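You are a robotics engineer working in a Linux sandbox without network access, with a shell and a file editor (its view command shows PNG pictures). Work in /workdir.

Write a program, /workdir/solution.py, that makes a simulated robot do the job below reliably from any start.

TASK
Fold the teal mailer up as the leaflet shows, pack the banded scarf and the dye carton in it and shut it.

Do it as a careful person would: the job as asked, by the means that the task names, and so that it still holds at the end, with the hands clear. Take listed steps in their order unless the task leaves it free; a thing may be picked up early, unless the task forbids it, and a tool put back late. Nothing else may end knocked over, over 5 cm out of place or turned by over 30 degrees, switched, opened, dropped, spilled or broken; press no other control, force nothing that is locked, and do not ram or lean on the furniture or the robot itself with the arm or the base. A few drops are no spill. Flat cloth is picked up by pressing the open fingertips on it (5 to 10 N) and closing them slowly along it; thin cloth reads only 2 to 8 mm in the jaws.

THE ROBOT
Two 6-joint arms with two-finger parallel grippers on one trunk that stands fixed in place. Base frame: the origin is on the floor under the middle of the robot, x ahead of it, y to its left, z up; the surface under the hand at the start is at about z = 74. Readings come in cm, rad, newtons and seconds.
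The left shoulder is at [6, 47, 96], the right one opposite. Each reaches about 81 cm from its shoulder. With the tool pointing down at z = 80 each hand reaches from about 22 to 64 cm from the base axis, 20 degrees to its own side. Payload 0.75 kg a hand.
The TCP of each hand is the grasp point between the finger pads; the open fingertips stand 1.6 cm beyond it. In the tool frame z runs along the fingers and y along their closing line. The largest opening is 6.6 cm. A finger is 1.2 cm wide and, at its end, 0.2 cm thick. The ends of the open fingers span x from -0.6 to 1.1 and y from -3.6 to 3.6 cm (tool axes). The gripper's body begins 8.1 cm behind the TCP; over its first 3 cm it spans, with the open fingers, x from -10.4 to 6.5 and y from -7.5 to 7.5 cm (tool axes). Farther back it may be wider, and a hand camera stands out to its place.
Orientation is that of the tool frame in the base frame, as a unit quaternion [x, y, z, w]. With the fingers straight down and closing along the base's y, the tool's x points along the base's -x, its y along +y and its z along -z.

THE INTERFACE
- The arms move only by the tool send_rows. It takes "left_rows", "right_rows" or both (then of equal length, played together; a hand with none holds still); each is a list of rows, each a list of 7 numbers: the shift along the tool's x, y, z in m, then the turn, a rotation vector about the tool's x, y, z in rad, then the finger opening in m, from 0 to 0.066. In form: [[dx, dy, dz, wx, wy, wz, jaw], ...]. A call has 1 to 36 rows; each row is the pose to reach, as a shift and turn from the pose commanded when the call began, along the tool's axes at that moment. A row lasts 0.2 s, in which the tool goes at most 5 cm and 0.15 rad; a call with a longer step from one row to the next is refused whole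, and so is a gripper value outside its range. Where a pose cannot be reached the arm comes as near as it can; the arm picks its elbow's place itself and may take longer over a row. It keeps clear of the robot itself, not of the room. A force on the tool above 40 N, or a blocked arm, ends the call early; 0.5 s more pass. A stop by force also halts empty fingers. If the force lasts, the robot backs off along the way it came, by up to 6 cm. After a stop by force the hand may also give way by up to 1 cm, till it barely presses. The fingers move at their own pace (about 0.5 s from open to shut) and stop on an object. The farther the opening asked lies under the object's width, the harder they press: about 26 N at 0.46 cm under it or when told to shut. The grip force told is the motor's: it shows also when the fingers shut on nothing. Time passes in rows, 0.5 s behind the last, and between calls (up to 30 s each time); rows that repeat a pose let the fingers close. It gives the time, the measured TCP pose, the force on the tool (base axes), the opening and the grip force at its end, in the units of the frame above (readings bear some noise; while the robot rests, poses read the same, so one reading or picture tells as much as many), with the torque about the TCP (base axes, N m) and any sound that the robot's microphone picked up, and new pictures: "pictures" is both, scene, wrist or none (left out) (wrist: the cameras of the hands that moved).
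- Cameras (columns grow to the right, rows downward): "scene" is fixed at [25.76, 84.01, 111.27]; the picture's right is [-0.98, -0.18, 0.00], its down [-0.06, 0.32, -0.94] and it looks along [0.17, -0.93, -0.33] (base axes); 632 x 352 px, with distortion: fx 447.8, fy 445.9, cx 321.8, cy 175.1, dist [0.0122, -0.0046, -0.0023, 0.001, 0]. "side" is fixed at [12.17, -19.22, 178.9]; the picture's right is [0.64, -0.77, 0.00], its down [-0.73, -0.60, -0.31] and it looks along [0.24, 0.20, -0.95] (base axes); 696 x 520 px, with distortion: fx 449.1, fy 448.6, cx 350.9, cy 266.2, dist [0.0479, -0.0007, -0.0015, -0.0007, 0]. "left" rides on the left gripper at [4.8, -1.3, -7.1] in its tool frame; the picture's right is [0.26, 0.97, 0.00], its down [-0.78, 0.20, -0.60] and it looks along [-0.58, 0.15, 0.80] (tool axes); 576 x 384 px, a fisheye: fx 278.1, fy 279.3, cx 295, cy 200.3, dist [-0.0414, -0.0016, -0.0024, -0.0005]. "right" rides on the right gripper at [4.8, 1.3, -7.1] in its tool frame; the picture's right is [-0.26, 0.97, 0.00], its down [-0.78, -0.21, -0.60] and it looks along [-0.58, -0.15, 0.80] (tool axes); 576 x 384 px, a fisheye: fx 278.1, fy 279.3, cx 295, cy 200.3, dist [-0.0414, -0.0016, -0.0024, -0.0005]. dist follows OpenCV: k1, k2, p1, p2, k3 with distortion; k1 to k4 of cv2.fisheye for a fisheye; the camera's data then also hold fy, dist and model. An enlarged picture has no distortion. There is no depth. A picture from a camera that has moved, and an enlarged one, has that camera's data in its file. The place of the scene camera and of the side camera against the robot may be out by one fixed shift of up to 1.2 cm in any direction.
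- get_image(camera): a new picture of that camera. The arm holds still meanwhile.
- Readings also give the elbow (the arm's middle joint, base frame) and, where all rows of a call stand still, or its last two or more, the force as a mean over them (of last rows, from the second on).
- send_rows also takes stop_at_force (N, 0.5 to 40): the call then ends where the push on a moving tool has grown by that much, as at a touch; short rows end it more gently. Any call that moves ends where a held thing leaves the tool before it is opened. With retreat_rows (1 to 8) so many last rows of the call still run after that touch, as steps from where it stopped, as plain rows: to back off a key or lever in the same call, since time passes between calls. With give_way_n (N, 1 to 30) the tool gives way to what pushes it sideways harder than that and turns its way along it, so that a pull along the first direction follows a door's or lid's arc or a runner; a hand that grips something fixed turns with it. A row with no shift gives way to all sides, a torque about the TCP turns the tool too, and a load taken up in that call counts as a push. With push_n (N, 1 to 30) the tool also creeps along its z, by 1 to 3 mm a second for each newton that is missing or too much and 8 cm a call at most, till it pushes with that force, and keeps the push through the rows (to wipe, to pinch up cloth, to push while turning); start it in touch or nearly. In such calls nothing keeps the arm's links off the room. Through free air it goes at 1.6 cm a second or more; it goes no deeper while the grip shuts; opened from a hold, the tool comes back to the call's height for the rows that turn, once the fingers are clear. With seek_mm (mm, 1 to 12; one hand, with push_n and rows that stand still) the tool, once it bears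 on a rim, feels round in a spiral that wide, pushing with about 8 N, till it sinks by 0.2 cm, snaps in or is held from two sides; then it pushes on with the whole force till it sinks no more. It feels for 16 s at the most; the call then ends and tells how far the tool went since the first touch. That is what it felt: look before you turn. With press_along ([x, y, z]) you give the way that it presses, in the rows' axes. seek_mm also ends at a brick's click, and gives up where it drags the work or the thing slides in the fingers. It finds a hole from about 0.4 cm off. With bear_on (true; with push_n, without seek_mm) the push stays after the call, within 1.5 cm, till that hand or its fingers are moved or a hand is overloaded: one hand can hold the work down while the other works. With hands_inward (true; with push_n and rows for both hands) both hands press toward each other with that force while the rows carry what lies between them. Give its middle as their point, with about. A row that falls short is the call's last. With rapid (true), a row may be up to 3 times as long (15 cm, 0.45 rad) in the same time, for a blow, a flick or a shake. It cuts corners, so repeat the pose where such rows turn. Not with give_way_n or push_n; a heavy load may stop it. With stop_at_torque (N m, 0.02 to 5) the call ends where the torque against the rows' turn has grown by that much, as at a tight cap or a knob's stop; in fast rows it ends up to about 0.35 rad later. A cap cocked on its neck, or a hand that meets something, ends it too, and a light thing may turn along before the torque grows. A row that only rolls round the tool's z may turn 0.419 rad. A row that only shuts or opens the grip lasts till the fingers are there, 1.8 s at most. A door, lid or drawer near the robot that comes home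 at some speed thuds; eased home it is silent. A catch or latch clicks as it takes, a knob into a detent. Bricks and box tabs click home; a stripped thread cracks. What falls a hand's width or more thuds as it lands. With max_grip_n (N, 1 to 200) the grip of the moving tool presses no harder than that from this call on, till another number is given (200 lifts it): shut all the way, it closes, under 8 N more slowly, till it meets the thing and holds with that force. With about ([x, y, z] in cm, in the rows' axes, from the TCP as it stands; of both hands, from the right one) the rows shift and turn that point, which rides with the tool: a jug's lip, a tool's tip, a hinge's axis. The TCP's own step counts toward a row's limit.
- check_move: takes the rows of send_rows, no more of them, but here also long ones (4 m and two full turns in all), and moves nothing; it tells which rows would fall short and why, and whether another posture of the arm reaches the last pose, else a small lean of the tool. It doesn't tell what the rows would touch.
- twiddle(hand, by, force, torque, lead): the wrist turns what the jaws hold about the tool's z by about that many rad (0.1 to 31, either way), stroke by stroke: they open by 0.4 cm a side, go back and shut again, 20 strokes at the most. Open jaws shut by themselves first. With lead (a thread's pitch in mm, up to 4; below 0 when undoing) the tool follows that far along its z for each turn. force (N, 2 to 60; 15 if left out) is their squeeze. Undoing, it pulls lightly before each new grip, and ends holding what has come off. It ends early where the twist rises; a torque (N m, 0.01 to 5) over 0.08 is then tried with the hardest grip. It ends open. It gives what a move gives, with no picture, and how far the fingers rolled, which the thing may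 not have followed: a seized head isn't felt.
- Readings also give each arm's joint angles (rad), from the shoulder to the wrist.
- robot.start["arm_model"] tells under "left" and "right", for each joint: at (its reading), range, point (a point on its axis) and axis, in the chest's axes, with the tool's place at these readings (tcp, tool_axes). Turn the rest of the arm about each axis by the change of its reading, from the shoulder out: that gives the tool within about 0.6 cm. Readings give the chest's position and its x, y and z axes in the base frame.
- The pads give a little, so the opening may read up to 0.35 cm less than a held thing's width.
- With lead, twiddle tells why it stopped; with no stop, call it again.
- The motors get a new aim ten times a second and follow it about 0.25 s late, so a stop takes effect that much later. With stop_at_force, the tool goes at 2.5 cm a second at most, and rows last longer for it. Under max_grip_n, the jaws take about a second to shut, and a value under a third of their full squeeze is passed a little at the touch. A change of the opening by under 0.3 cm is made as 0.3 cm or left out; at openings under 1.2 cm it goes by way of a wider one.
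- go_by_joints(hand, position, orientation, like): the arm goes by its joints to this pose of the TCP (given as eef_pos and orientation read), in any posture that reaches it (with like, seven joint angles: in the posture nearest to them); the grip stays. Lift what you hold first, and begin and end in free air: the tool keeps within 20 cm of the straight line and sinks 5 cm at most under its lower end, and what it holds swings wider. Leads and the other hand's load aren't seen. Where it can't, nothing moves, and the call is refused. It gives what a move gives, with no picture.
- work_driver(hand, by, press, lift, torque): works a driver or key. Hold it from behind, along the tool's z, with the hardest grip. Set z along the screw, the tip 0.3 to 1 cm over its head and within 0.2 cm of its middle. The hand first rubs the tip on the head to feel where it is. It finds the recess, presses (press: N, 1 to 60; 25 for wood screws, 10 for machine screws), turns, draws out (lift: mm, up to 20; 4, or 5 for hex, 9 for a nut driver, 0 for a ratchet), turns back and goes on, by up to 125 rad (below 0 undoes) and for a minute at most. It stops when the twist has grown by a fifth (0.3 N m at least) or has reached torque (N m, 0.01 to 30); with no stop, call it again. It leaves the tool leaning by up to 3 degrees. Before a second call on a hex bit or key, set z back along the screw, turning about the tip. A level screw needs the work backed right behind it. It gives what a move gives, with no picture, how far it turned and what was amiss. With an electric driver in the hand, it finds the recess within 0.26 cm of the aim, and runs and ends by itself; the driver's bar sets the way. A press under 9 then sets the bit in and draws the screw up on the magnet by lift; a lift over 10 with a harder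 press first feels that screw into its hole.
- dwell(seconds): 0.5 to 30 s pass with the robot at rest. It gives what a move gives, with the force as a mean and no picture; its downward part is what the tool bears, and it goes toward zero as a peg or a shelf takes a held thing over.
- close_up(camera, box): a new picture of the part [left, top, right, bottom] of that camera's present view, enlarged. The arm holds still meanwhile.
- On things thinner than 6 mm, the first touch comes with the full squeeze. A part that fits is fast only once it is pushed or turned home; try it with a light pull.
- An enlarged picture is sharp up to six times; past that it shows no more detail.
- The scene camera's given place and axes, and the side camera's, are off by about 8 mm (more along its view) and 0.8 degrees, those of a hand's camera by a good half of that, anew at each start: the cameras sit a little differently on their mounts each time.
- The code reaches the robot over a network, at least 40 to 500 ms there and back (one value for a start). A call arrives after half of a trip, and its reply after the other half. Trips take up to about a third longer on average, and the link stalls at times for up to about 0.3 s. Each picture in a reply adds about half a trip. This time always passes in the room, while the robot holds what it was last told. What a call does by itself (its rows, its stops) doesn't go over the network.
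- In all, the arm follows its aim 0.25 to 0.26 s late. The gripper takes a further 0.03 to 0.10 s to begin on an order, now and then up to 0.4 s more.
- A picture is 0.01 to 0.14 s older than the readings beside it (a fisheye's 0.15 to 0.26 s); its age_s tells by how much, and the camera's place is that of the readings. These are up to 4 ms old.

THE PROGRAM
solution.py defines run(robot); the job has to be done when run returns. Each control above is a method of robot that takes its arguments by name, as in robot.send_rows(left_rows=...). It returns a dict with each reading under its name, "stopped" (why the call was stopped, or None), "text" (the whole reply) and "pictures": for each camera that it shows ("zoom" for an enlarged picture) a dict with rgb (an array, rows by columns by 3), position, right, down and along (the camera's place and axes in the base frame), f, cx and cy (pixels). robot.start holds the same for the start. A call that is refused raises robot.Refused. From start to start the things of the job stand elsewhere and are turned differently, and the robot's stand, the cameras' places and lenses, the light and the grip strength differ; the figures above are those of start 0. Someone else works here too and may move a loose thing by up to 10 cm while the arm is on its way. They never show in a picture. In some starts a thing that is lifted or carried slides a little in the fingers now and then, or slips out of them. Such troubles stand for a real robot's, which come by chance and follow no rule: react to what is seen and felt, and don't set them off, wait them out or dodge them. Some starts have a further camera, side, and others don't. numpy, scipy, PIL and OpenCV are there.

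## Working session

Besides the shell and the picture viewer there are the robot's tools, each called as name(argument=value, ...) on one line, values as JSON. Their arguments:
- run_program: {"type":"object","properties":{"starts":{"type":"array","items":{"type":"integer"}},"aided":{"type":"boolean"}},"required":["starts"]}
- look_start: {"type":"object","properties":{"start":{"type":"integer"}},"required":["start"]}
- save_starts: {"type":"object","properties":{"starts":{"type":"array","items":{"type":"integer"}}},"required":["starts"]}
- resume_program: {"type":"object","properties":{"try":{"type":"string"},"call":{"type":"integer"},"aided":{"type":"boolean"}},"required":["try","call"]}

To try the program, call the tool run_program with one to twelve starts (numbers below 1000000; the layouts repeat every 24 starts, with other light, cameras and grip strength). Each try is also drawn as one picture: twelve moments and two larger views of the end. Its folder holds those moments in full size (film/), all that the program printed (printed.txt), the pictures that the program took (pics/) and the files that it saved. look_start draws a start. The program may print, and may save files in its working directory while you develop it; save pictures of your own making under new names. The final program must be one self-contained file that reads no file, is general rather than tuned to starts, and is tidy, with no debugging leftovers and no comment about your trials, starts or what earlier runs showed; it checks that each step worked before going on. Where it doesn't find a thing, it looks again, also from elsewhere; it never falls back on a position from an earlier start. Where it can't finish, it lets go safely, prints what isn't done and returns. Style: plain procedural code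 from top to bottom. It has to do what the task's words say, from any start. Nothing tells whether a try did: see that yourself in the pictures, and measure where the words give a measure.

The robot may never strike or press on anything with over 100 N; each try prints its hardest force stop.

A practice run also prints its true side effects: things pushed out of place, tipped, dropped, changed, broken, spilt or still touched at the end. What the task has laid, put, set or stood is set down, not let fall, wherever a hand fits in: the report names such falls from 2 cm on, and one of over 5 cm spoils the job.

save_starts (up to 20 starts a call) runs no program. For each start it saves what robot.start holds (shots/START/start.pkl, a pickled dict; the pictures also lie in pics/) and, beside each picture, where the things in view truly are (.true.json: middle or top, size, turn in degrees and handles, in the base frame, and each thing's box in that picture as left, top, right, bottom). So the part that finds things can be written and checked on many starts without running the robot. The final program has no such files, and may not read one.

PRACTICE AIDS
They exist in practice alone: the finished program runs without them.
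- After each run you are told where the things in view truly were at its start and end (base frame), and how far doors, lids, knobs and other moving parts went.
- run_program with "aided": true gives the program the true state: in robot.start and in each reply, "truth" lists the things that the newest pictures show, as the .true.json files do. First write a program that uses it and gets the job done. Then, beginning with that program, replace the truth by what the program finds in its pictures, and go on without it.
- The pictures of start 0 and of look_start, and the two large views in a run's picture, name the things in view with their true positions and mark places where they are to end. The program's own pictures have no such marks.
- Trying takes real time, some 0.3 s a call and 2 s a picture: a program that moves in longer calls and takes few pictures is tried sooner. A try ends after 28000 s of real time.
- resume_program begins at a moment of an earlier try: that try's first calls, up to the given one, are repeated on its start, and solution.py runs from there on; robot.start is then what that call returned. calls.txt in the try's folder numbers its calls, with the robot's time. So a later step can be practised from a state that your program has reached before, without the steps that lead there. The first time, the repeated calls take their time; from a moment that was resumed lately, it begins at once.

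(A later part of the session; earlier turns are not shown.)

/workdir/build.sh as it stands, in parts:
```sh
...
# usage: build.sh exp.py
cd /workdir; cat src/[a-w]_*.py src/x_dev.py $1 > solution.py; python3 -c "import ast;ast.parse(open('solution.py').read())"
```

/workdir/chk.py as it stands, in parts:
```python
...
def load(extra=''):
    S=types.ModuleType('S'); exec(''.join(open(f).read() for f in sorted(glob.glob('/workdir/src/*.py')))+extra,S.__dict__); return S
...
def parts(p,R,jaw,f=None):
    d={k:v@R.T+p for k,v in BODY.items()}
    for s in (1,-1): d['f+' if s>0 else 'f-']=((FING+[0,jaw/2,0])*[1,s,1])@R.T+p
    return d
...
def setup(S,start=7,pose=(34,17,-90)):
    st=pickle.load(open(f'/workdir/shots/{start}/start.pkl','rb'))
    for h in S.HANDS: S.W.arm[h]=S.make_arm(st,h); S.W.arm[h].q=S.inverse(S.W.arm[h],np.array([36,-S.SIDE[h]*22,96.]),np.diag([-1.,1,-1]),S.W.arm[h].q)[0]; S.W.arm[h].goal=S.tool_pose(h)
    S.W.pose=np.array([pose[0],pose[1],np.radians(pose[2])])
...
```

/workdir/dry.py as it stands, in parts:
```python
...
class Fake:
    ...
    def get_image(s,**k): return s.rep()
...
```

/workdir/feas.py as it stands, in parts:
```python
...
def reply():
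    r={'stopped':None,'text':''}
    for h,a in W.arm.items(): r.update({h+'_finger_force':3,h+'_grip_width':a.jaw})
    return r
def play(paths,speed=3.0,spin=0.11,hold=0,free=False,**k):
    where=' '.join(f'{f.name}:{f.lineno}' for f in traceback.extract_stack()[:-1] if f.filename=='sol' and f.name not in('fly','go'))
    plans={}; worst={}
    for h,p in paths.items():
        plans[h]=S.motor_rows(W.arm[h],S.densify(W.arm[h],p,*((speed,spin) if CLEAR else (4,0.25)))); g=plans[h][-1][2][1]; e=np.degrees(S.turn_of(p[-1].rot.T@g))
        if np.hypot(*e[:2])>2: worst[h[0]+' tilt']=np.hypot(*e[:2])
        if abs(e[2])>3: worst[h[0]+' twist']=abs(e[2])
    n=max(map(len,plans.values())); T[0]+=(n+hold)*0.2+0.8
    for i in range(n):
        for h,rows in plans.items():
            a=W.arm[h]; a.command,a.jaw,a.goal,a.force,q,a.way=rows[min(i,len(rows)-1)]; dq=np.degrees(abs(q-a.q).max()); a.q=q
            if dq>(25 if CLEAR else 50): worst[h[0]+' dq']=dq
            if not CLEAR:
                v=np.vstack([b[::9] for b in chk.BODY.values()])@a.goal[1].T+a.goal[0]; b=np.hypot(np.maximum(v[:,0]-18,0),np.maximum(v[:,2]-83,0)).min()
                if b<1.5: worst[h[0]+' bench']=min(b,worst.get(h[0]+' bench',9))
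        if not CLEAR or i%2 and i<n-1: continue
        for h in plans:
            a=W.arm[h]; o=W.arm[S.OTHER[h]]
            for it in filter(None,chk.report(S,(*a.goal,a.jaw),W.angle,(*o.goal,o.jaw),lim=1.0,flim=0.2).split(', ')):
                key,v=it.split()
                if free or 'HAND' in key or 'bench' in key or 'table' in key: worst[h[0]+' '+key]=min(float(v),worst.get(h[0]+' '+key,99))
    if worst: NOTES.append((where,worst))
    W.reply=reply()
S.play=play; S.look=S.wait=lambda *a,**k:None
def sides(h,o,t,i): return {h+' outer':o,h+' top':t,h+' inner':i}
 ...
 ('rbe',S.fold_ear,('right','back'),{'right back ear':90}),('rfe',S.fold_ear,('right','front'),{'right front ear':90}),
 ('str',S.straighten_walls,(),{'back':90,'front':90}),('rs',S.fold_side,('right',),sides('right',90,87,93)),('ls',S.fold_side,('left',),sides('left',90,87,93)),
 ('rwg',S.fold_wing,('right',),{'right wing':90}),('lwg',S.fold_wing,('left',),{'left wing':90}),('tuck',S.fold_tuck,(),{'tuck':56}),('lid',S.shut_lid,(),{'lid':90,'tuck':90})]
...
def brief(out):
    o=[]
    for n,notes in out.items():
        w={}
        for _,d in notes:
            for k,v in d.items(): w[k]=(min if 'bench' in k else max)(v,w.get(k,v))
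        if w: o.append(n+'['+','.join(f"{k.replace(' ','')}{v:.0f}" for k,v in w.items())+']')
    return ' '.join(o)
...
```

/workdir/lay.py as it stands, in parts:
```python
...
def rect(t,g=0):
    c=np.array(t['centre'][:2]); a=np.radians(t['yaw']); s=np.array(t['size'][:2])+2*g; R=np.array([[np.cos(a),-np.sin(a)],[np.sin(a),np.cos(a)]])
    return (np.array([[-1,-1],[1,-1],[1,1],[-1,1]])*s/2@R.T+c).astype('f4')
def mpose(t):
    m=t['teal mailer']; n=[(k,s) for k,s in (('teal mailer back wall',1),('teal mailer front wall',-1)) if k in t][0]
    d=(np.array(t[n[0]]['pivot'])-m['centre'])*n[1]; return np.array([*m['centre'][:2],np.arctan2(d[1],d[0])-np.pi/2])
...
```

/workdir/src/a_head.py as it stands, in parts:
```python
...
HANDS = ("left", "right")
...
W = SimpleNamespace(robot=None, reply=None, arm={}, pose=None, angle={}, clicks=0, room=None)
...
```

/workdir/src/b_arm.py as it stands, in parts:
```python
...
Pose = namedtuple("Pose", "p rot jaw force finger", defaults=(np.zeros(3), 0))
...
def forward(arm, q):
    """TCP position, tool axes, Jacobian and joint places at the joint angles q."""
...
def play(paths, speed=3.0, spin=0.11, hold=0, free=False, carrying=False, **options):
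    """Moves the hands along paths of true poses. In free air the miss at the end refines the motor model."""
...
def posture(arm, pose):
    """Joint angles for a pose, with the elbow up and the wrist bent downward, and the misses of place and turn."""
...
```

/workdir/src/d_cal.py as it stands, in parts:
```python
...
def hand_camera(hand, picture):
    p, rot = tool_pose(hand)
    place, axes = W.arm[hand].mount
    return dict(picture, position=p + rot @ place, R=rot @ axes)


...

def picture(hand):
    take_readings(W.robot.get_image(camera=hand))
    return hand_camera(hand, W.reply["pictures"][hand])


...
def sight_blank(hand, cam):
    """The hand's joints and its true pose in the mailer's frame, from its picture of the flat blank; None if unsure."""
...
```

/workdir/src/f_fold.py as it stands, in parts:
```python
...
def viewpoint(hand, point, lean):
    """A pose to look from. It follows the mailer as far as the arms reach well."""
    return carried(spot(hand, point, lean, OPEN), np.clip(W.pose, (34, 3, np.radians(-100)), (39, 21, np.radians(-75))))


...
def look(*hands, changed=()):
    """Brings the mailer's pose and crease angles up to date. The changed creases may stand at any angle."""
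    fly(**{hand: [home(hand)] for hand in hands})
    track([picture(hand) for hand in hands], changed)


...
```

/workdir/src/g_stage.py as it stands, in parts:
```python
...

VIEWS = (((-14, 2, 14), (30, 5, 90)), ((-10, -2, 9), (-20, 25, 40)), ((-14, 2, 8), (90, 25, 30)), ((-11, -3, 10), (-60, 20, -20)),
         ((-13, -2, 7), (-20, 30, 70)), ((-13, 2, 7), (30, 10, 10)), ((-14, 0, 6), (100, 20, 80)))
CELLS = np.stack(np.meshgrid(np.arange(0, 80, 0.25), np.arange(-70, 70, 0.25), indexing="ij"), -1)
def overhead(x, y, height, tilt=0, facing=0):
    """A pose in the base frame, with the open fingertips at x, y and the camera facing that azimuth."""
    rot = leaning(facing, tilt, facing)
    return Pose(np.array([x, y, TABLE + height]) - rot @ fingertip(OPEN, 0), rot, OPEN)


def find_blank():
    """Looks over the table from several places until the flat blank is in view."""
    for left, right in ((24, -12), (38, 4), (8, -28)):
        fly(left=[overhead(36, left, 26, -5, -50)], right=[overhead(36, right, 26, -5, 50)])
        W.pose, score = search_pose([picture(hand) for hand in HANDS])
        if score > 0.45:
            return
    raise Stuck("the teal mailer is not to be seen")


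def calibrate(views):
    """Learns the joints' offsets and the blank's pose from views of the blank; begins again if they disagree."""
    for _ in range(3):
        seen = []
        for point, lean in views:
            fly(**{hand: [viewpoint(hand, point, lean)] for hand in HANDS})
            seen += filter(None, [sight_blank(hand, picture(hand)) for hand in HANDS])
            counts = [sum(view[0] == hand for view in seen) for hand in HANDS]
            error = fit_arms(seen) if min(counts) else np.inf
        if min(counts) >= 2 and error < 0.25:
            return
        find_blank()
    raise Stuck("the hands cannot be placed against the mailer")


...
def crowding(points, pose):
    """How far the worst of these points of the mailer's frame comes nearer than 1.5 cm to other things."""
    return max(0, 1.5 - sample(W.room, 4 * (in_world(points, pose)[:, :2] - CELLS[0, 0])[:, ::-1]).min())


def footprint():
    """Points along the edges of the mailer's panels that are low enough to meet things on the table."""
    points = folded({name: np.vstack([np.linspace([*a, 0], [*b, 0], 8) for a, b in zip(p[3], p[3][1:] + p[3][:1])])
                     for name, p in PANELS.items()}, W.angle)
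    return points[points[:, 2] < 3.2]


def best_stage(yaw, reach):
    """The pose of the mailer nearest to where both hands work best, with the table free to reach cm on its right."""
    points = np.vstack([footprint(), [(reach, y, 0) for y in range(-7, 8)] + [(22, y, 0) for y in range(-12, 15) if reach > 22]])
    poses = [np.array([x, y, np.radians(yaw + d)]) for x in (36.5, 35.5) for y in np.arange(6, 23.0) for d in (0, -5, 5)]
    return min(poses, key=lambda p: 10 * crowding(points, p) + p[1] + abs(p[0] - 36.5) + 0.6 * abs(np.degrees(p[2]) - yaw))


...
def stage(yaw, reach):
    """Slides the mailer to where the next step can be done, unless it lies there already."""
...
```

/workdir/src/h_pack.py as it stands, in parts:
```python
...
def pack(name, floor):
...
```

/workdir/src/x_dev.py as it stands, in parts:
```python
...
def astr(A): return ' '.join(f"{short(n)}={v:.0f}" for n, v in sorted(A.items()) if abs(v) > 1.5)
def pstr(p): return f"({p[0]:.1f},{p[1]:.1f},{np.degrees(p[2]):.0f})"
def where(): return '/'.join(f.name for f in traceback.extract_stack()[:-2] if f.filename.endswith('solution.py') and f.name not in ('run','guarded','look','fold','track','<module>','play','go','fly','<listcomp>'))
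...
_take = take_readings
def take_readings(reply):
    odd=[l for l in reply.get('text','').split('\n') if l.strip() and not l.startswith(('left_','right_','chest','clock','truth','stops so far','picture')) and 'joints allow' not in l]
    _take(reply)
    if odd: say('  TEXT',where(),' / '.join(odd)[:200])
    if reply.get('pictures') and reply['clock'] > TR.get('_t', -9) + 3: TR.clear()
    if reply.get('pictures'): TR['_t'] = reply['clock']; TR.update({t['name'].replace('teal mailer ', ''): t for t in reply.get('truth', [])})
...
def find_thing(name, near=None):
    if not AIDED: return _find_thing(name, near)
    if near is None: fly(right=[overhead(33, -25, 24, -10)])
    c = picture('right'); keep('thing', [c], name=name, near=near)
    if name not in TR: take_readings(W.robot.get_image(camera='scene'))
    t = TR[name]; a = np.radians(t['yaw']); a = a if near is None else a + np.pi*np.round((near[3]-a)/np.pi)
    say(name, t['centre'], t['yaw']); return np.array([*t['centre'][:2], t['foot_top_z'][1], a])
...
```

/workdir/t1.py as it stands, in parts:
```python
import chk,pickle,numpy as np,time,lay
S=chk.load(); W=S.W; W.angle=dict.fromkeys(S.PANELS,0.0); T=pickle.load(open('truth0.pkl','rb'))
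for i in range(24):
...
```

run_program(starts=[4,12], aided=true)

```text
start 4: the program crashed; ended at 5 s after 4 calls; force stops 0; side effects: none; picture: runs/066_start4/film.png
truly, at the start (base frame, cm): teal mailer middle [43.4, 15.0, 74.1], turned -44.0 degrees; banded scarf middle [41.1, -19.9, 75.8], turned -131.0 degrees; teal mailer inside top [43.7, 15.3, 74.3], turned -44.0 degrees; dye carton middle [34.1, -12.9, 75.8], turned -140.0 degrees; goods board middle [37.6, -16.4, 74.4], turned -135.0 degrees; teal mailer left front ear middle [29.2, 16.8, 74.1], turned to -0.0 degrees (shut 90.0, open 0.0); teal mailer right front ear middle [45.6, 0.8, 74.1], turned to -0.0 degrees (shut 90.0, open 0.0); teal mailer front wall middle [37.3, 8.7, 74.1], turned to 0.0 degrees (shut 90.0, open 0.0); teal mailer left outer wall middle [34.5, 23.7, 74.1], turned to -0.0 degrees (shut 90.0, open 0.0); teal mailer left wall top middle [32.0, 26.2, 74.1], turned to 0.0 degrees (shut 90.0, open 0.0); teal mailer left inner wall middle [29.6, 28.6, 74.1], turned to 0.0 degrees (shut 90.0, open 0.0); teal mailer left back ear middle [41.3, 29.2, 74.1], turned to 0.0 degrees (shut 90.0, open 0.0); teal mailer back wall middle [49.6, 21.3, 74.1], turned to -0.0 degrees (shut 90.0, open 0.0); teal mailer right outer wall middle [52.4, 6.2, 74.1], turned to -0.0 degrees (shut 90.0, open 0.0); teal mailer right wall top middle [54.9, 3.8, 74.1], turned to 0.0 degrees (shut 90.0, open 0.0); teal mailer right inner wall middle [57.3, 1.4, 74.1], turned to 0.0 degrees (shut 90.0, open 0.0)
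truly, at the end (base frame, cm): teal mailer middle [43.4, 15.0, 74.1], turned -44.0 degrees; banded scarf middle [41.1, -19.9, 75.8], turned -131.0 degrees; teal mailer inside top [43.7, 15.3, 74.3], turned -44.0 degrees; dye carton middle [34.1, -12.9, 75.8], turned -140.0 degrees; teal mailer left outer wall middle [34.5, 23.7, 74.1], turned to -0.0 degrees (shut 90.0, open 0.0); goods board middle [37.6, -16.4, 74.4], turned -135.0 degrees; teal mailer left wall top middle [32.0, 26.2, 74.1], turned to 0.0 degrees (shut 90.0, open 0.0); teal mailer left back ear middle [41.3, 29.2, 74.1], turned to 0.0 degrees (shut 90.0, open 0.0); teal mailer left inner wall middle [29.6, 28.6, 74.1], turned to 0.0 degrees (shut 90.0, open 0.0); teal mailer left front ear middle [29.2, 16.8, 74.1], turned to -0.0 degrees (shut 90.0, open 0.0); teal mailer back wall middle [49.6, 21.3, 74.1], turned to -0.0 degrees (shut 90.0, open 0.0); teal mailer front wall middle [37.3, 8.7, 74.1], turned to 0.0 degrees (shut 90.0, open 0.0); teal mailer right front ear middle [45.6, 0.8, 74.1], turned to -0.0 degrees (shut 90.0, open 0.0); teal mailer left lid wing middle [48.2, 34.8, 74.1], turned to 0.0 degrees (shut 90.0, open 0.0); teal mailer lid middle [55.7, 27.5, 74.1], turned to -0.0 degrees (shut 90.0, open 0.0); teal mailer right outer wall middle [52.4, 6.2, 74.1], turned to -0.0 degrees (shut 90.0, open 0.0)
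truly, parts that move: teal mailer left front ear turns from 90 (shut) to 0 (open) degrees: -0 at the start, -0 to -0 on the way, -0 at the end; teal mailer right front ear turns from 90 (shut) to 0 (open) degrees: -0 at the start, -0 to -0 on the way, -0 at the end; teal mailer front wall turns from 90 (shut) to 0 (open) degrees: 0 at the start, 0 to 0 on the way, 0 at the end; teal mailer left outer wall turns from 90 (shut) to 0 (open) degrees: -0 at the start, -0 to -0 on the way, -0 at the end; teal mailer left wall top turns from 90 (shut) to 0 (open) degrees: 0 at the start, 0 to 0 on the way, 0 at the end; teal mailer left inner wall turns from 90 (shut) to 0 (open) degrees: 0 at the start, 0 to 0 on the way, 0 at the end; teal mailer left back ear turns from 90 (shut) to 0 (open) degrees: 0 at the start, 0 to 0 on the way, 0 at the end; teal mailer back wall turns from 90 (shut) to 0 (open) degrees: -0 at the start, -0 to -0 on the way, -0 at the end
Traceback (most recent call last):
  File "solution.py", line 1349, in run
    def run(robot): guarded(robot,None)
                    ~~~~~~~^^^^^^^^^^^^
  File "solution.py", line 1345, in guarded
    else: get_ready(robot); save_state('ready')
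          ~~~~~~~~~^^^^^^^
  File "solution.py", line 1230, in get_ready
    find_blank()
    ~~~~~~~~~~^^
  File "solution.py", line 1029, in find_blank
    W.pose, score = search_pose([picture(hand) for hand in HANDS])
                                 ~~~~~~~^^^^^^
  File "solution.py", line 517, in picture
    take_readings(W.robot.get_image(camera=hand))
    ~~~~~~~~~~~~~^^^^^^^^^^^^^^^^^^^^^^^^^^^^^^^^
  File "solution.py", line 1306, in take_readings
    _take(reply)
    ~~~~~^^^^^^^
  File "solution.py", line 161, in take_readings
    arm.q = np.array(reply[hand + "_joint angles"])[JOINTS]
                     ~~~~~^^^^^^^^^^^^^^^^^^^^^^^^
KeyError: 'left_joint angles'

start 12: the program crashed; ended at 5 s after 4 calls; force stops 0; side effects: none; picture: runs/066_start12/film.png
truly, at the start (base frame, cm): teal mailer middle [30.5, -0.7, 74.1], turned -66.0 degrees; banded scarf middle [39.9, -28.7, 75.8], turned 24.0 degrees; teal mailer inside top [30.9, -0.5, 74.3], turned -66.0 degrees; dye carton middle [43.3, -38.1, 75.8], turned 15.0 degrees; goods board middle [41.6, -33.4, 74.4], turned 20.0 degrees; teal mailer left outer wall middle [25.5, 10.8, 74.1], turned to -0.0 degrees (shut 90.0, open 0.0); teal mailer front wall middle [22.5, -4.2, 74.1], turned to 0.0 degrees (shut 90.0, open 0.0); teal mailer back wall middle [38.6, 2.9, 74.1], turned to -0.0 degrees (shut 90.0, open 0.0); teal mailer left front ear middle [18.0, 6.4, 74.1], turned to -0.0 degrees (shut 90.0, open 0.0); teal mailer left back ear middle [33.8, 13.3, 74.1], turned to 0.0 degrees (shut 90.0, open 0.0); teal mailer left wall top middle [24.1, 14.0, 74.1], turned to 0.0 degrees (shut 90.0, open 0.0); teal mailer left inner wall middle [22.7, 17.1, 74.1],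 turned to 0.0 degrees (shut 90.0, open 0.0); teal mailer right outer wall middle [35.6, -12.1, 74.1], turned to -0.0 degrees (shut 90.0, open 0.0); teal mailer right front ear middle [27.2, -14.7, 74.1], turned to -0.0 degrees (shut 90.0, open 0.0); teal mailer lid middle [46.5, 6.4, 74.1], turned to -0.0 degrees (shut 90.0, open 0.0); teal mailer right back ear middle [43.1, -7.7, 74.1], turned to 0.0 degrees (shut 90.0, open 0.0)
truly, at the end (base frame, cm): teal mailer middle [30.5, -0.7, 74.1], turned -66.0 degrees; banded scarf middle [39.9, -28.7, 75.8], turned 24.0 degrees; teal mailer inside top [30.9, -0.5, 74.3], turned -66.0 degrees; dye carton middle [43.3, -38.1, 75.8], turned 15.0 degrees; teal mailer right outer wall middle [35.6, -12.1, 74.1], turned to -0.0 degrees (shut 90.0, open 0.0); teal mailer right wall top middle [37.0, -15.3, 74.1], turned to 0.0 degrees (shut 90.0, open 0.0); teal mailer right inner wall middle [38.4, -18.4, 74.1], turned to 0.0 degrees (shut 90.0, open 0.0); teal mailer right back ear middle [43.1, -7.7, 74.1], turned to 0.0 degrees (shut 90.0, open 0.0); teal mailer right front ear middle [27.2, -14.7, 74.1], turned to -0.0 degrees (shut 90.0, open 0.0); teal mailer left lid wing middle [42.3, 16.0, 74.1], turned to 0.0 degrees (shut 90.0, open 0.0); teal mailer left back ear middle [33.8, 13.3, 74.1], turned to 0.0 degrees (shut 90.0, open 0.0); teal mailer back wall middle [38.6, 2.9, 74.1], turned to -0.0 degrees (shut 90.0, open 0.0); teal mailer left inner wall middle [22.7, 17.1, 74.1], turned to 0.0 degrees (shut 90.0, open 0.0); teal mailer front wall middle [22.5, -4.2, 74.1], turned to 0.0 degrees (shut 90.0, open 0.0); teal mailer left wall top middle [24.1, 14.0, 74.1], turned to 0.0 degrees (shut 90.0, open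 0.0); teal mailer left outer wall middle [25.5, 10.8, 74.1], turned to -0.0 degrees (shut 90.0, open 0.0)
truly, parts that move: teal mailer left outer wall turns from 90 (shut) to 0 (open) degrees: -0 at the start, -0 to -0 on the way, -0 at the end; teal mailer front wall turns from 90 (shut) to 0 (open) degrees: 0 at the start, 0 to 0 on the way, 0 at the end; teal mailer back wall turns from 90 (shut) to 0 (open) degrees: -0 at the start, -0 to -0 on the way, -0 at the end; teal mailer left front ear turns from 90 (shut) to 0 (open) degrees: -0 at the start, -0 to -0 on the way, -0 at the end; teal mailer left back ear turns from 90 (shut) to 0 (open) degrees: 0 at the start, 0 to 0 on the way, 0 at the end; teal mailer left wall top turns from 90 (shut) to 0 (open) degrees: 0 at the start, 0 to 0 on the way, 0 at the end; teal mailer left inner wall turns from 90 (shut) to 0 (open) degrees: 0 at the start, 0 to 0 on the way, 0 at the end; teal mailer right outer wall turns from 90 (shut) to 0 (open) degrees: -0 at the start, -0 to -0 on the way, -0 at the end
Traceback (most recent call last):
  File "solution.py", line 1349, in run
    def run(robot): guarded(robot,None)
                    ~~~~~~~^^^^^^^^^^^^
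  File "solution.py", line 1345, in guarded
    else: get_ready(robot); save_state('ready')
          ~~~~~~~~~^^^^^^^
  File "solution.py", line 1230, in get_ready
    find_blank()
    ~~~~~~~~~~^^
  File "solution.py", line 1029, in find_blank
    W.pose, score = search_pose([picture(hand) for hand in HANDS])
                                 ~~~~~~~^^^^^^
  File "solution.py", line 517, in picture
    take_readings(W.robot.get_image(camera=hand))
    ~~~~~~~~~~~~~^^^^^^^^^^^^^^^^^^^^^^^^^^^^^^^^
  File "solution.py", line 1306, in take_readings
    _take(reply)
    ~~~~~^^^^^^^
  File "solution.py", line 161, in take_readings
    arm.q = np.array(reply[hand + "_joint angles"])[JOINTS]
                     ~~~~~^^^^^^^^^^^^^^^^^^^^^^^^
KeyError: 'left_joint angles'
```

```bash
cd /workdir; python3 - <<'E'
s=open('src/d_cal.py').read()
s=s.replace('''def picture(hand):
    take_readings(W.robot.get_image(camera=hand))
    return hand_camera(hand, W.reply["pictures"][hand])
''','''def pictures(*hands):
    play({hand: [Pose(*W.arm[hand].goal, W.arm[hand].jaw, W.arm[hand].force)] for hand in hands}, pictures="wrist")
    return [hand_camera(hand, W.reply["pictures"][hand]) for hand in hands]
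''')
open('src/d_cal.py','w').write(s)
s=open('src/f_fold.py').read()
s=s.replace("[picture(hand) for hand in hands]","pictures(*hands)")
open('src/f_fold.py','w').write(s)
s=open('src/g_stage.py').read()
s=s.replace("[picture(hand) for hand in HANDS]","pictures(*HANDS)").replace("[sight_blank(hand, picture(hand)) for hand in HANDS]","map(sight_blank, HANDS, pictures(*HANDS))")
open('src/g_stage.py','w').write(s)
s=open('src/x_dev.py').read()
s=s.replace("c = picture('right')","c = pictures('right')[0]").replace("    _take(reply)\n","    if 'left_joint angles' in reply: _take(reply)\n")
open('src/x_dev.py','w').write(s)
E
./build.sh exp/e50.py
```

```text
(no output)
```

run_program(starts=[4], aided=true)

```text
start 4: the program ran to its end; ended at 18 s after 10 calls; force stops 0; side effects: none; picture: runs/067_start4/film.png
truly, at the start (base frame, cm): teal mailer middle [43.4, 15.0, 74.1], turned -44.0 degrees; banded scarf middle [41.1, -19.9, 75.8], turned -131.0 degrees; teal mailer inside top [43.7, 15.3, 74.3], turned -44.0 degrees; dye carton middle [34.1, -12.9, 75.8], turned -140.0 degrees; goods board middle [37.6, -16.4, 74.4], turned -135.0 degrees; teal mailer left front ear middle [29.2, 16.8, 74.1], turned to -0.0 degrees (shut 90.0, open 0.0); teal mailer right front ear middle [45.6, 0.8, 74.1], turned to -0.0 degrees (shut 90.0, open 0.0); teal mailer front wall middle [37.3, 8.7, 74.1], turned to 0.0 degrees (shut 90.0, open 0.0); teal mailer left outer wall middle [34.5, 23.7, 74.1], turned to -0.0 degrees (shut 90.0, open 0.0); teal mailer left wall top middle [32.0, 26.2, 74.1], turned to 0.0 degrees (shut 90.0, open 0.0); teal mailer left inner wall middle [29.6, 28.6, 74.1], turned to 0.0 degrees (shut 90.0, open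 0.0); teal mailer left back ear middle [41.3, 29.2, 74.1], turned to 0.0 degrees (shut 90.0, open 0.0); teal mailer back wall middle [49.6, 21.3, 74.1], turned to -0.0 degrees (shut 90.0, open 0.0); teal mailer right outer wall middle [52.4, 6.2, 74.1], turned to -0.0 degrees (shut 90.0, open 0.0); teal mailer right wall top middle [54.9, 3.8, 74.1], turned to 0.0 degrees (shut 90.0, open 0.0); teal mailer right inner wall middle [57.3, 1.4, 74.1], turned to 0.0 degrees (shut 90.0, open 0.0)
truly, at the end (base frame, cm): teal mailer middle [43.4, 15.0, 74.1], turned -44.0 degrees; banded scarf middle [41.1, -19.9, 75.8], turned -131.0 degrees; teal mailer inside top [43.7, 15.3, 74.3], turned -44.0 degrees; dye carton middle [34.1, -12.9, 75.8], turned -140.0 degrees; teal mailer right front ear middle [45.6, 0.8, 74.1], turned to -0.0 degrees (shut 90.0, open 0.0); teal mailer left back ear middle [41.3, 29.2, 74.1], turned to 0.0 degrees (shut 90.0, open 0.0); teal mailer left outer wall middle [34.5, 23.7, 74.1], turned to -0.0 degrees (shut 90.0, open 0.0); teal mailer left wall top middle [32.0, 26.2, 74.1], turned to 0.0 degrees (shut 90.0, open 0.0); teal mailer left inner wall middle [29.6, 28.6, 74.1], turned to 0.0 degrees (shut 90.0, open 0.0); teal mailer right outer wall middle [52.4, 6.2, 74.1], turned to -0.0 degrees (shut 90.0, open 0.0); teal mailer front wall middle [37.3, 8.7, 74.1], turned to 0.0 degrees (shut 90.0, open 0.0); teal mailer right wall top middle [54.9, 3.8, 74.1], turned to 0.0 degrees (shut 90.0, open 0.0); teal mailer right inner wall middle [57.3, 1.4, 74.1], turned to 0.0 degrees (shut 90.0, open 0.0); teal mailer left lid wing middle [48.2, 34.8, 74.1], turned to 0.0 degrees (shut 90.0, open 0.0); teal mailer left front ear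 middle [29.2, 16.8, 74.1], turned to -0.0 degrees (shut 90.0, open 0.0); teal mailer back wall middle [49.6, 21.3, 74.1], turned to -0.0 degrees (shut 90.0, open 0.0)
truly, parts that move: teal mailer left front ear turns from 90 (shut) to 0 (open) degrees: -0 at the start, -0 to -0 on the way, -0 at the end; teal mailer right front ear turns from 90 (shut) to 0 (open) degrees: -0 at the start, -0 to -0 on the way, -0 at the end; teal mailer front wall turns from 90 (shut) to 0 (open) degrees: 0 at the start, 0 to 0 on the way, 0 at the end; teal mailer left outer wall turns from 90 (shut) to 0 (open) degrees: -0 at the start, -0 to -0 on the way, -0 at the end; teal mailer left wall top turns from 90 (shut) to 0 (open) degrees: 0 at the start, 0 to 0 on the way, 0 at the end; teal mailer left inner wall turns from 90 (shut) to 0 (open) degrees: 0 at the start, 0 to 0 on the way, 0 at the end; teal mailer left back ear turns from 90 (shut) to 0 (open) degrees: 0 at the start, 0 to 0 on the way, 0 at the end; teal mailer back wall turns from 90 (shut) to 0 (open) degrees: -0 at the start, -0 to -0 on the way, -0 at the end
[18] ERR a pose is out of the arm's reach ['guarded:1345', 'get_ready:1231', 'calibrate:1336', 'calibrate:1040', 'fly:300', 'flight:281']
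```

```bash
cd /workdir; cat > t2.py <<'E'
import chk,numpy as np,itertools
from scipy.spatial import cKDTree
S=chk.load(); W=S.W; chk.setup(S,4); W.angle=dict.fromkeys(S.PANELS,0.0)
for pose in [(36.5,7,-90),(36.5,21,-90)]+list(itertools.product((34,39),(3,21),(-100,-75))):
    W.pose=np.array([*pose[:2],np.radians(pose[2])]); o=[]
    for pt,l in S.VIEWS+(((-18,-1,18),(0,8,0)),):
        P={h:S.viewpoint(h,pt,l) for h in S.HANDS}; r={h:S.posture(W.arm[h],P[h]) for h in S.HANDS}
        V=[np.vstack(list(chk.parts(*S.forward(W.arm[h],r[h][0])[:2],6.6).values())) for h in S.HANDS]
        d=cKDTree(V[0]).query(V[1][::5])[0].min(); v=np.vstack(V); b=np.hypot(np.maximum(v[:,0]-18,0),np.maximum(v[:,2]-83,0)).min()
        o.append('/'.join(f'{r[h][2]:.0f}'+('!' if r[h][1]>0.3 else '') for h in S.HANDS)+(f' H{d:.0f}' if d<5 else '')+(f' B{b:.0f}' if b<3 else ''))
    print(pose,' | '.join(o))
for a in [(36,24,26,-5,-50),(36,38,26,-5,-50),(36,8,26,-5,-50),(33,16,26,-10),(33,32,26,-10)]: print(a,np.round(S.posture(W.arm['left'],S.overhead(*a))[1:],1))
for a in [(36,-12,26,-5,50),(36,4,26,-5,50),(36,-28,26,-5,50),(33,-28,26,-10),(33,-12,26,-10)]: print(a,np.round(S.posture(W.arm['right'],S.overhead(*a))[1:],1))
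E
python3 t2.py
```

```text
(36.5, 7, -90) 0/0 | 0/0 | 0/0 | 0/0 H5 | 0/0 | 0/0 | 0/0 | 0/0
(36.5, 21, -90) 0/6 | 0/0 | 0/0 | 0/18! | 0/0 | 0/1 | 0/1 | 0/0
(34, 3, -100) 0/0 | 0/0 | 0/0 | 0/0 H5 | 0/0 | 0/0 | 0/0 | 0/0
(34, 3, -75) 0/0 | 0/0 | 0/0 | 0/0 H5 | 0/0 | 0/0 | 0/0 | 0/0
(34, 21, -100) 0/0 | 0/0 | 0/0 | 0/2 | 0/0 | 0/0 | 0/0 | 0/0
(34, 21, -75) 0/10 | 0/3 | 0/0 | 0/21! | 0/0 | 0/5 | 0/0 | 0/0
(39, 3, -100) 0/0 | 0/0 | 0/0 | 0/0 H5 | 0/0 | 0/0 | 0/0 | 0/0
(39, 3, -75) 0/0 | 0/0 | 0/0 | 0/0 H5 | 0/0 | 0/0 | 0/0 | 0/0
(39, 21, -100) 0/6 | 0/0 | 0/2 | 0/18! | 0/0 | 0/2 | 0/5 | 0/0
(39, 21, -75) 0/18 | 0/11 | 0/2 | 0/26! | 0/5 | 0/13 | 0/5 | 0/7
(36, 24, 26, -5, -50) [0. 0.]
(36, 38, 26, -5, -50) [0. 0.]
(36, 8, 26, -5, -50) [0. 0.]
(33, 16, 26, -10) [0. 0.]
(33, 32, 26, -10) [0. 0.]
(36, -12, 26, -5, 50) [0. 0.]
(36, 4, 26, -5, 50) [ 0.1 16.6]
(36, -28, 26, -5, 50) [0. 0.]
(33, -28, 26, -10) [0. 0.]
(33, -12, 26, -10) [0. 0.]
```

```bash
cd /workdir; sed -i 's/((-11, -3, 10), (-60, 20, -20))/((-13, -3, 9), (-35, 28, -20))/; s/((24, -12), (38, 4), (8, -28))/((24, -12), (38, -2), (8, -28))/' src/g_stage.py; python3 t2.py | head -10
python3 - <<'E'
s=open('/workdir/feas.py').read()
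s=s.replace("('rs',S.fold_side,('right',),sides('right',90,87,93)),('ls',S.fold_side,('left',),sides('left',90,87,93)),",
"('rl',S.lift_side,('right',),sides('right',41,0,19)),('rs',S.latch_side,('right',),sides('right',90,87,93)),('ll',S.lift_side,('left',),sides('left',41,0,19)),('ls',S.latch_side,('left',),sides('left',90,87,93)),")
s=s.replace("S.play=play; S.look=S.wait=lambda *a,**k:None","S.play=play; S.track=S.wait=S.pictures=S.anchor=lambda *a,**k:None")
s=s.replace("h+'_grip_width':a.jaw}","h+'_grip_width':a.jaw or 5.3}")
open('/workdir/feas.py','w').write(s)
E
cat > t3.py <<'E'
import feas,chk,lay,pickle,numpy as np,cv2,sys,traceback
S=feas.S; W=S.W; T=pickle.load(open('truth0.pkl','rb'))
def board(t):
    if 'goods board' in t: return t['goods board']
    a,b=t['banded scarf'],t['dye carton']; return dict(centre=(np.array(a['centre'])+b['centre'])/2,yaw=a['yaw']-4,size=[16,22])
def show(tag):
    print('  ',tag,feas.brief({'':list(feas.NOTES)})); feas.NOTES.clear()
for i in map(int,sys.argv[1:]) if sys.argv[1:] else range(24):
    t=T[i]; p=lay.mpose(t); chk.setup(S,i,(*p[:2],np.degrees(p[2]))); W.angle=dict.fromkeys(S.PANELS,0.0); W.reply=feas.reply()
    things=np.zeros(S.CELLS.shape[:2],'u1'); cv2.fillPoly(things,[np.int32(4*(lay.rect(board(t))-S.CELLS[0,0]))[:,::-1].copy()],1); things[66*4:,55*4:105*4]=1
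    W.room=(cv2.distanceTransform(1-things,cv2.DIST_L2,5)-cv2.distanceTransform(things,cv2.DIST_L2,5))/4
    ps=lambda p:f"({p[0]:.1f},{p[1]:.1f},{np.degrees(p[2]):.0f})"; o=[f'{i} {ps(p)} c{S.crowding(S.footprint(),p):.1f}']
    S._drag=getattr(S,'_drag',S.drag_blank)
    def drag(g):
        c=max(S.crowding(S.footprint(),q) for q in np.linspace(W.pose,g,12)[1:]); o.append(f'>{ps(g)} c{c:.1f}'); S._drag(g)
    S.drag_blank=drag
    try: S.stage(-90,25)
    except S.Stuck as e: o.append('STUCK '+' '.join(f'{f.name}:{f.lineno}' for f in traceback.extract_tb(sys.exc_info()[2])))
    W.angle.update({k:90 for k in S.PANELS if 'ear' in k or k in('front','back')}); W.angle.update(feas.sides('right',41,0,19)); g1=S.best_stage(-90,12.5)
    W.angle.update(feas.sides('right',90,87,93)); g2=S.best_stage(-80,10); W.angle.update(feas.sides('left',90,87,93)); W.pose=S.best_stage(-88,10)
    print(*o,feas.brief({'':list(feas.NOTES)}),'|',ps(g1),ps(g2),ps(W.pose),end=''); feas.NOTES.clear()
    for n,fl in (('banded scarf',0.3),('dye carton',2.2)):
        S.find_thing=lambda n,near=None: np.array([*t[n]['centre'][:2],76.8,np.radians(t[n]['yaw'])])
        try: S.look(*S.HANDS); S.pack(n,fl)
        except S.Stuck: print(' STUCK',' '.join(f'{f.name}:{f.lineno}' for f in traceback.extract_tb(sys.exc_info()[2])),end='')
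        print(' ',feas.brief({n[0]:list(feas.NOTES)}),end=''); feas.NOTES.clear()
    print(flush=True)
E
time python3 t3.py
```

```text
(36.5, 7, -90) 0/0 | 0/0 | 0/0 | 0/0 | 0/0 | 0/0 | 0/0 | 0/0
(36.5, 21, -90) 0/6 | 0/0 | 0/0 | 0/0 | 0/0 | 0/1 | 0/1 | 0/0
(34, 3, -100) 0/0 | 0/0 | 0/0 | 0/0 | 0/0 | 0/0 | 0/0 | 0/0
(34, 3, -75) 0/0 | 0/0 | 0/0 | 0/0 | 0/0 | 0/0 | 0/0 | 0/0
(34, 21, -100) 0/0 | 0/0 | 0/0 | 0/0 | 0/0 | 0/0 | 0/0 | 0/0
(34, 21, -75) 0/10 | 0/3 | 0/0 | 0/1 | 0/0 | 0/5 | 0/0 | 0/0
(39, 3, -100) 0/0 | 0/0 | 0/0 | 0/0 | 0/0 | 0/0 | 0/0 | 0/0
(39, 3, -75) 0/0 | 0/0 | 0/0 | 0/0 | 0/0 | 0/0 | 0/0 | 0/0
(39, 21, -100) 0/6 | 0/0 | 0/2 | 0/0 | 0/0 | 0/2 | 0/5 | 0/0
(39, 21, -75) 0/18 | 0/11 | 0/2 | 0/32! | 0/5 | 0/13 | 0/5 | 0/7
0 (26.8,10.2,-98) c0.0 >(35.5,6.0,-90) c0.0 [ltilt11,ldq118] | (36.5,6.0,-90) (36.5,6.0,-80) (36.5,6.0,-88)  b[rtwist18]  d[rtwist18]
1 (31.9,18.0,-94) c0.0 >(35.5,12.0,-90) c0.0 [ltilt8,ldq126] | (36.5,6.0,-90) (36.5,6.0,-80) (36.5,6.0,-88)  b[rtwist18]  d[rtwist18]
2 (32.7,5.8,-85) c0.0 >(35.5,7.0,-90) c0.0 [ltilt7] | (36.5,6.0,-90) (36.5,6.0,-80) (36.5,6.0,-88)  b[rtwist18]  d[rtwist18]
3 (36.9,15.1,-122) c0.0 >(35.5,14.0,-90) c0.6 [ltilt10] | (36.5,6.0,-90) (36.5,6.0,-80) (36.5,6.0,-88)  b[rtwist18]  d[rtwist18]
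4 (43.4,15.0,-45) c3.8 >(31.0,21.0,-45) c2.7 >(33.8,21.5,-68) c0.0 >(36.5,22.0,-90) c0.4 [ltilt10,ldq153] | (36.5,11.0,-90) (36.5,9.0,-80) (36.5,9.0,-88)  b[rtwist20,rtilt6]  d[rtwist20,rtilt5]
5 (32.6,16.4,-97) c0.0 >(35.5,14.0,-90) c0.0 [ltilt7,ldq128] | (36.5,6.0,-90) (36.5,6.0,-80) (36.5,6.0,-88)  b[rtwist18]  d[rtwist18]
6 (36.1,17.7,-103) c0.6 >(35.5,14.0,-90) c0.5 [ltilt9] | (36.5,6.0,-90) (36.5,6.0,-80) (36.5,6.0,-88)  b[rtwist18]  d[rtwist18]
7 (35.8,9.8,-86) c0.1 >(35.5,9.0,-90) c0.0 [ltilt8] | (36.5,6.0,-90) (36.5,6.0,-80) (36.5,6.0,-88)  b[rtwist18]  d[rtwist18]
8 (34.2,2.3,-36) c0.0 >(34.9,4.2,-63) c0.0 >(35.5,6.0,-90) c0.0 [ltilt7] | (36.5,6.0,-90) (36.5,6.0,-80) (36.5,6.0,-88)  b[rtwist18]  d[rtwist18]
9 (28.9,26.4,-91) c0.0 >(35.5,19.0,-90) c0.0 [ltilt10,ldq122] | (36.5,7.0,-90) (36.5,6.0,-80) (36.5,6.0,-88)  b[rtwist18]  d[rtwist18]
10 (35.9,11.1,-84) c0.4 >(35.5,15.0,-90) c0.2 [ltilt10] | (36.5,6.0,-90) (36.5,6.0,-80) (36.5,6.0,-88)  b[rtwist18]  d[rtwist18]
11 (32.3,24.7,-84) c0.0 >(35.5,22.0,-85) c0.0 [ltilt8,ldq126] | (36.5,11.0,-90) (36.5,7.0,-80) (36.5,8.0,-88) STUCK <module>:24 pack:1186 put_thing:1178 go:656 play:15 motor_rows:198  b[rtwist19] STUCK <module>:24 pack:1186 put_thing:1178 go:656 play:15 motor_rows:198  d[rtwist19]
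12 (30.5,-0.7,-66) c0.5 >(35.5,6.0,-90) c0.0 [ltilt6,rtilt2] | (36.5,6.0,-90) (36.5,6.0,-80) (36.5,6.0,-88)  b[rtwist18]  d[rtwist18]
13 (29.3,1.9,-73) c0.0 >(35.5,6.0,-90) c0.0 [ltilt7] | (36.5,6.0,-90) (36.5,6.0,-80) (36.5,6.0,-88)  b[rtwist18]  d[rtwist18]
14 (30.9,7.3,-74) c0.0 >(35.5,9.0,-90) c0.0 [ltilt9] | (36.5,6.0,-90) (36.5,6.0,-80) (36.5,6.0,-88)  b[rtwist18]  d[rtwist18]
15 (38.7,0.9,-42) c0.0 >(35.0,9.0,-66) c0.4 >(35.5,6.0,-90) c0.0 [ltilt10,ldq122] | (36.5,6.0,-90) (36.5,6.0,-80) (36.5,6.0,-88)  b[rtwist18]  d[rtwist18]
16 (36.2,19.1,-80) c0.7 >(35.5,22.0,-95) c0.6 [ltilt10] | (36.5,11.0,-90) (36.5,8.0,-80) (36.5,8.0,-88) STUCK <module>:24 pack:1186 put_thing:1178 go:656 play:15 motor_rows:198  b[rtwist19] STUCK <module>:24 pack:1186 put_thing:1178 go:656 play:15 motor_rows:198  d[rtwist19]
17 (39.4,9.3,-62) c3.1 >(31.0,9.0,-62) c2.3 >(35.5,6.0,-90) c0.0 [ltilt10,ldq152] | (36.5,6.0,-90) (36.5,6.0,-80) (36.5,6.0,-88)  b[rtwist18]  d[rtwist18]
18 (34.1,5.5,-66) c0.0 >(35.5,6.0,-90) c0.0 [ltilt7] | (36.5,6.0,-90) (36.5,6.0,-80) (36.5,6.0,-88)  b[rtwist18]  d[rtwist18]
19 (37.2,11.3,-69) c1.6 >(33.0,12.0,-80) c1.1 >(35.5,10.0,-90) c0.0 [ltilt10,ldq127] | (36.5,6.0,-90) (36.5,6.0,-80) (36.5,6.0,-88)  b[rtwist18]  d[rtwist18]
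20 (34.5,1.5,-65) c0.0 >(35.5,6.0,-90) c0.0 [ltilt3] | (36.5,6.0,-90) (36.5,6.0,-80) (36.5,6.0,-88)  b[rtwist18]  d[rtwist18]
21 (29.4,6.1,-63) c0.0 >(35.5,7.0,-90) c0.0 [ltilt9] | (36.5,6.0,-90) (36.5,6.0,-80) (36.5,6.0,-88)  b[rtwist18]  d[rtwist18]
22 (37.0,20.3,-53) c0.0 >(36.2,16.6,-71) c0.6 >(35.5,13.0,-90) c0.6 [ltilt8,ldq129] | (36.5,6.0,-90) (36.5,6.0,-80) (36.5,6.0,-88)  b[rtwist18]  d[rtwist18]
23 (37.4,9.9,-23) c0.0 >(36.5,10.9,-56) c0.0 >(35.5,12.0,-90) c0.4 [ltilt9] | (36.5,6.0,-90) (36.5,6.0,-80) (36.5,6.0,-88)  b[rtwist18]  d[rtwist18]
real	0m21.873s
user	0m21.944s
sys	0m0.075s
```

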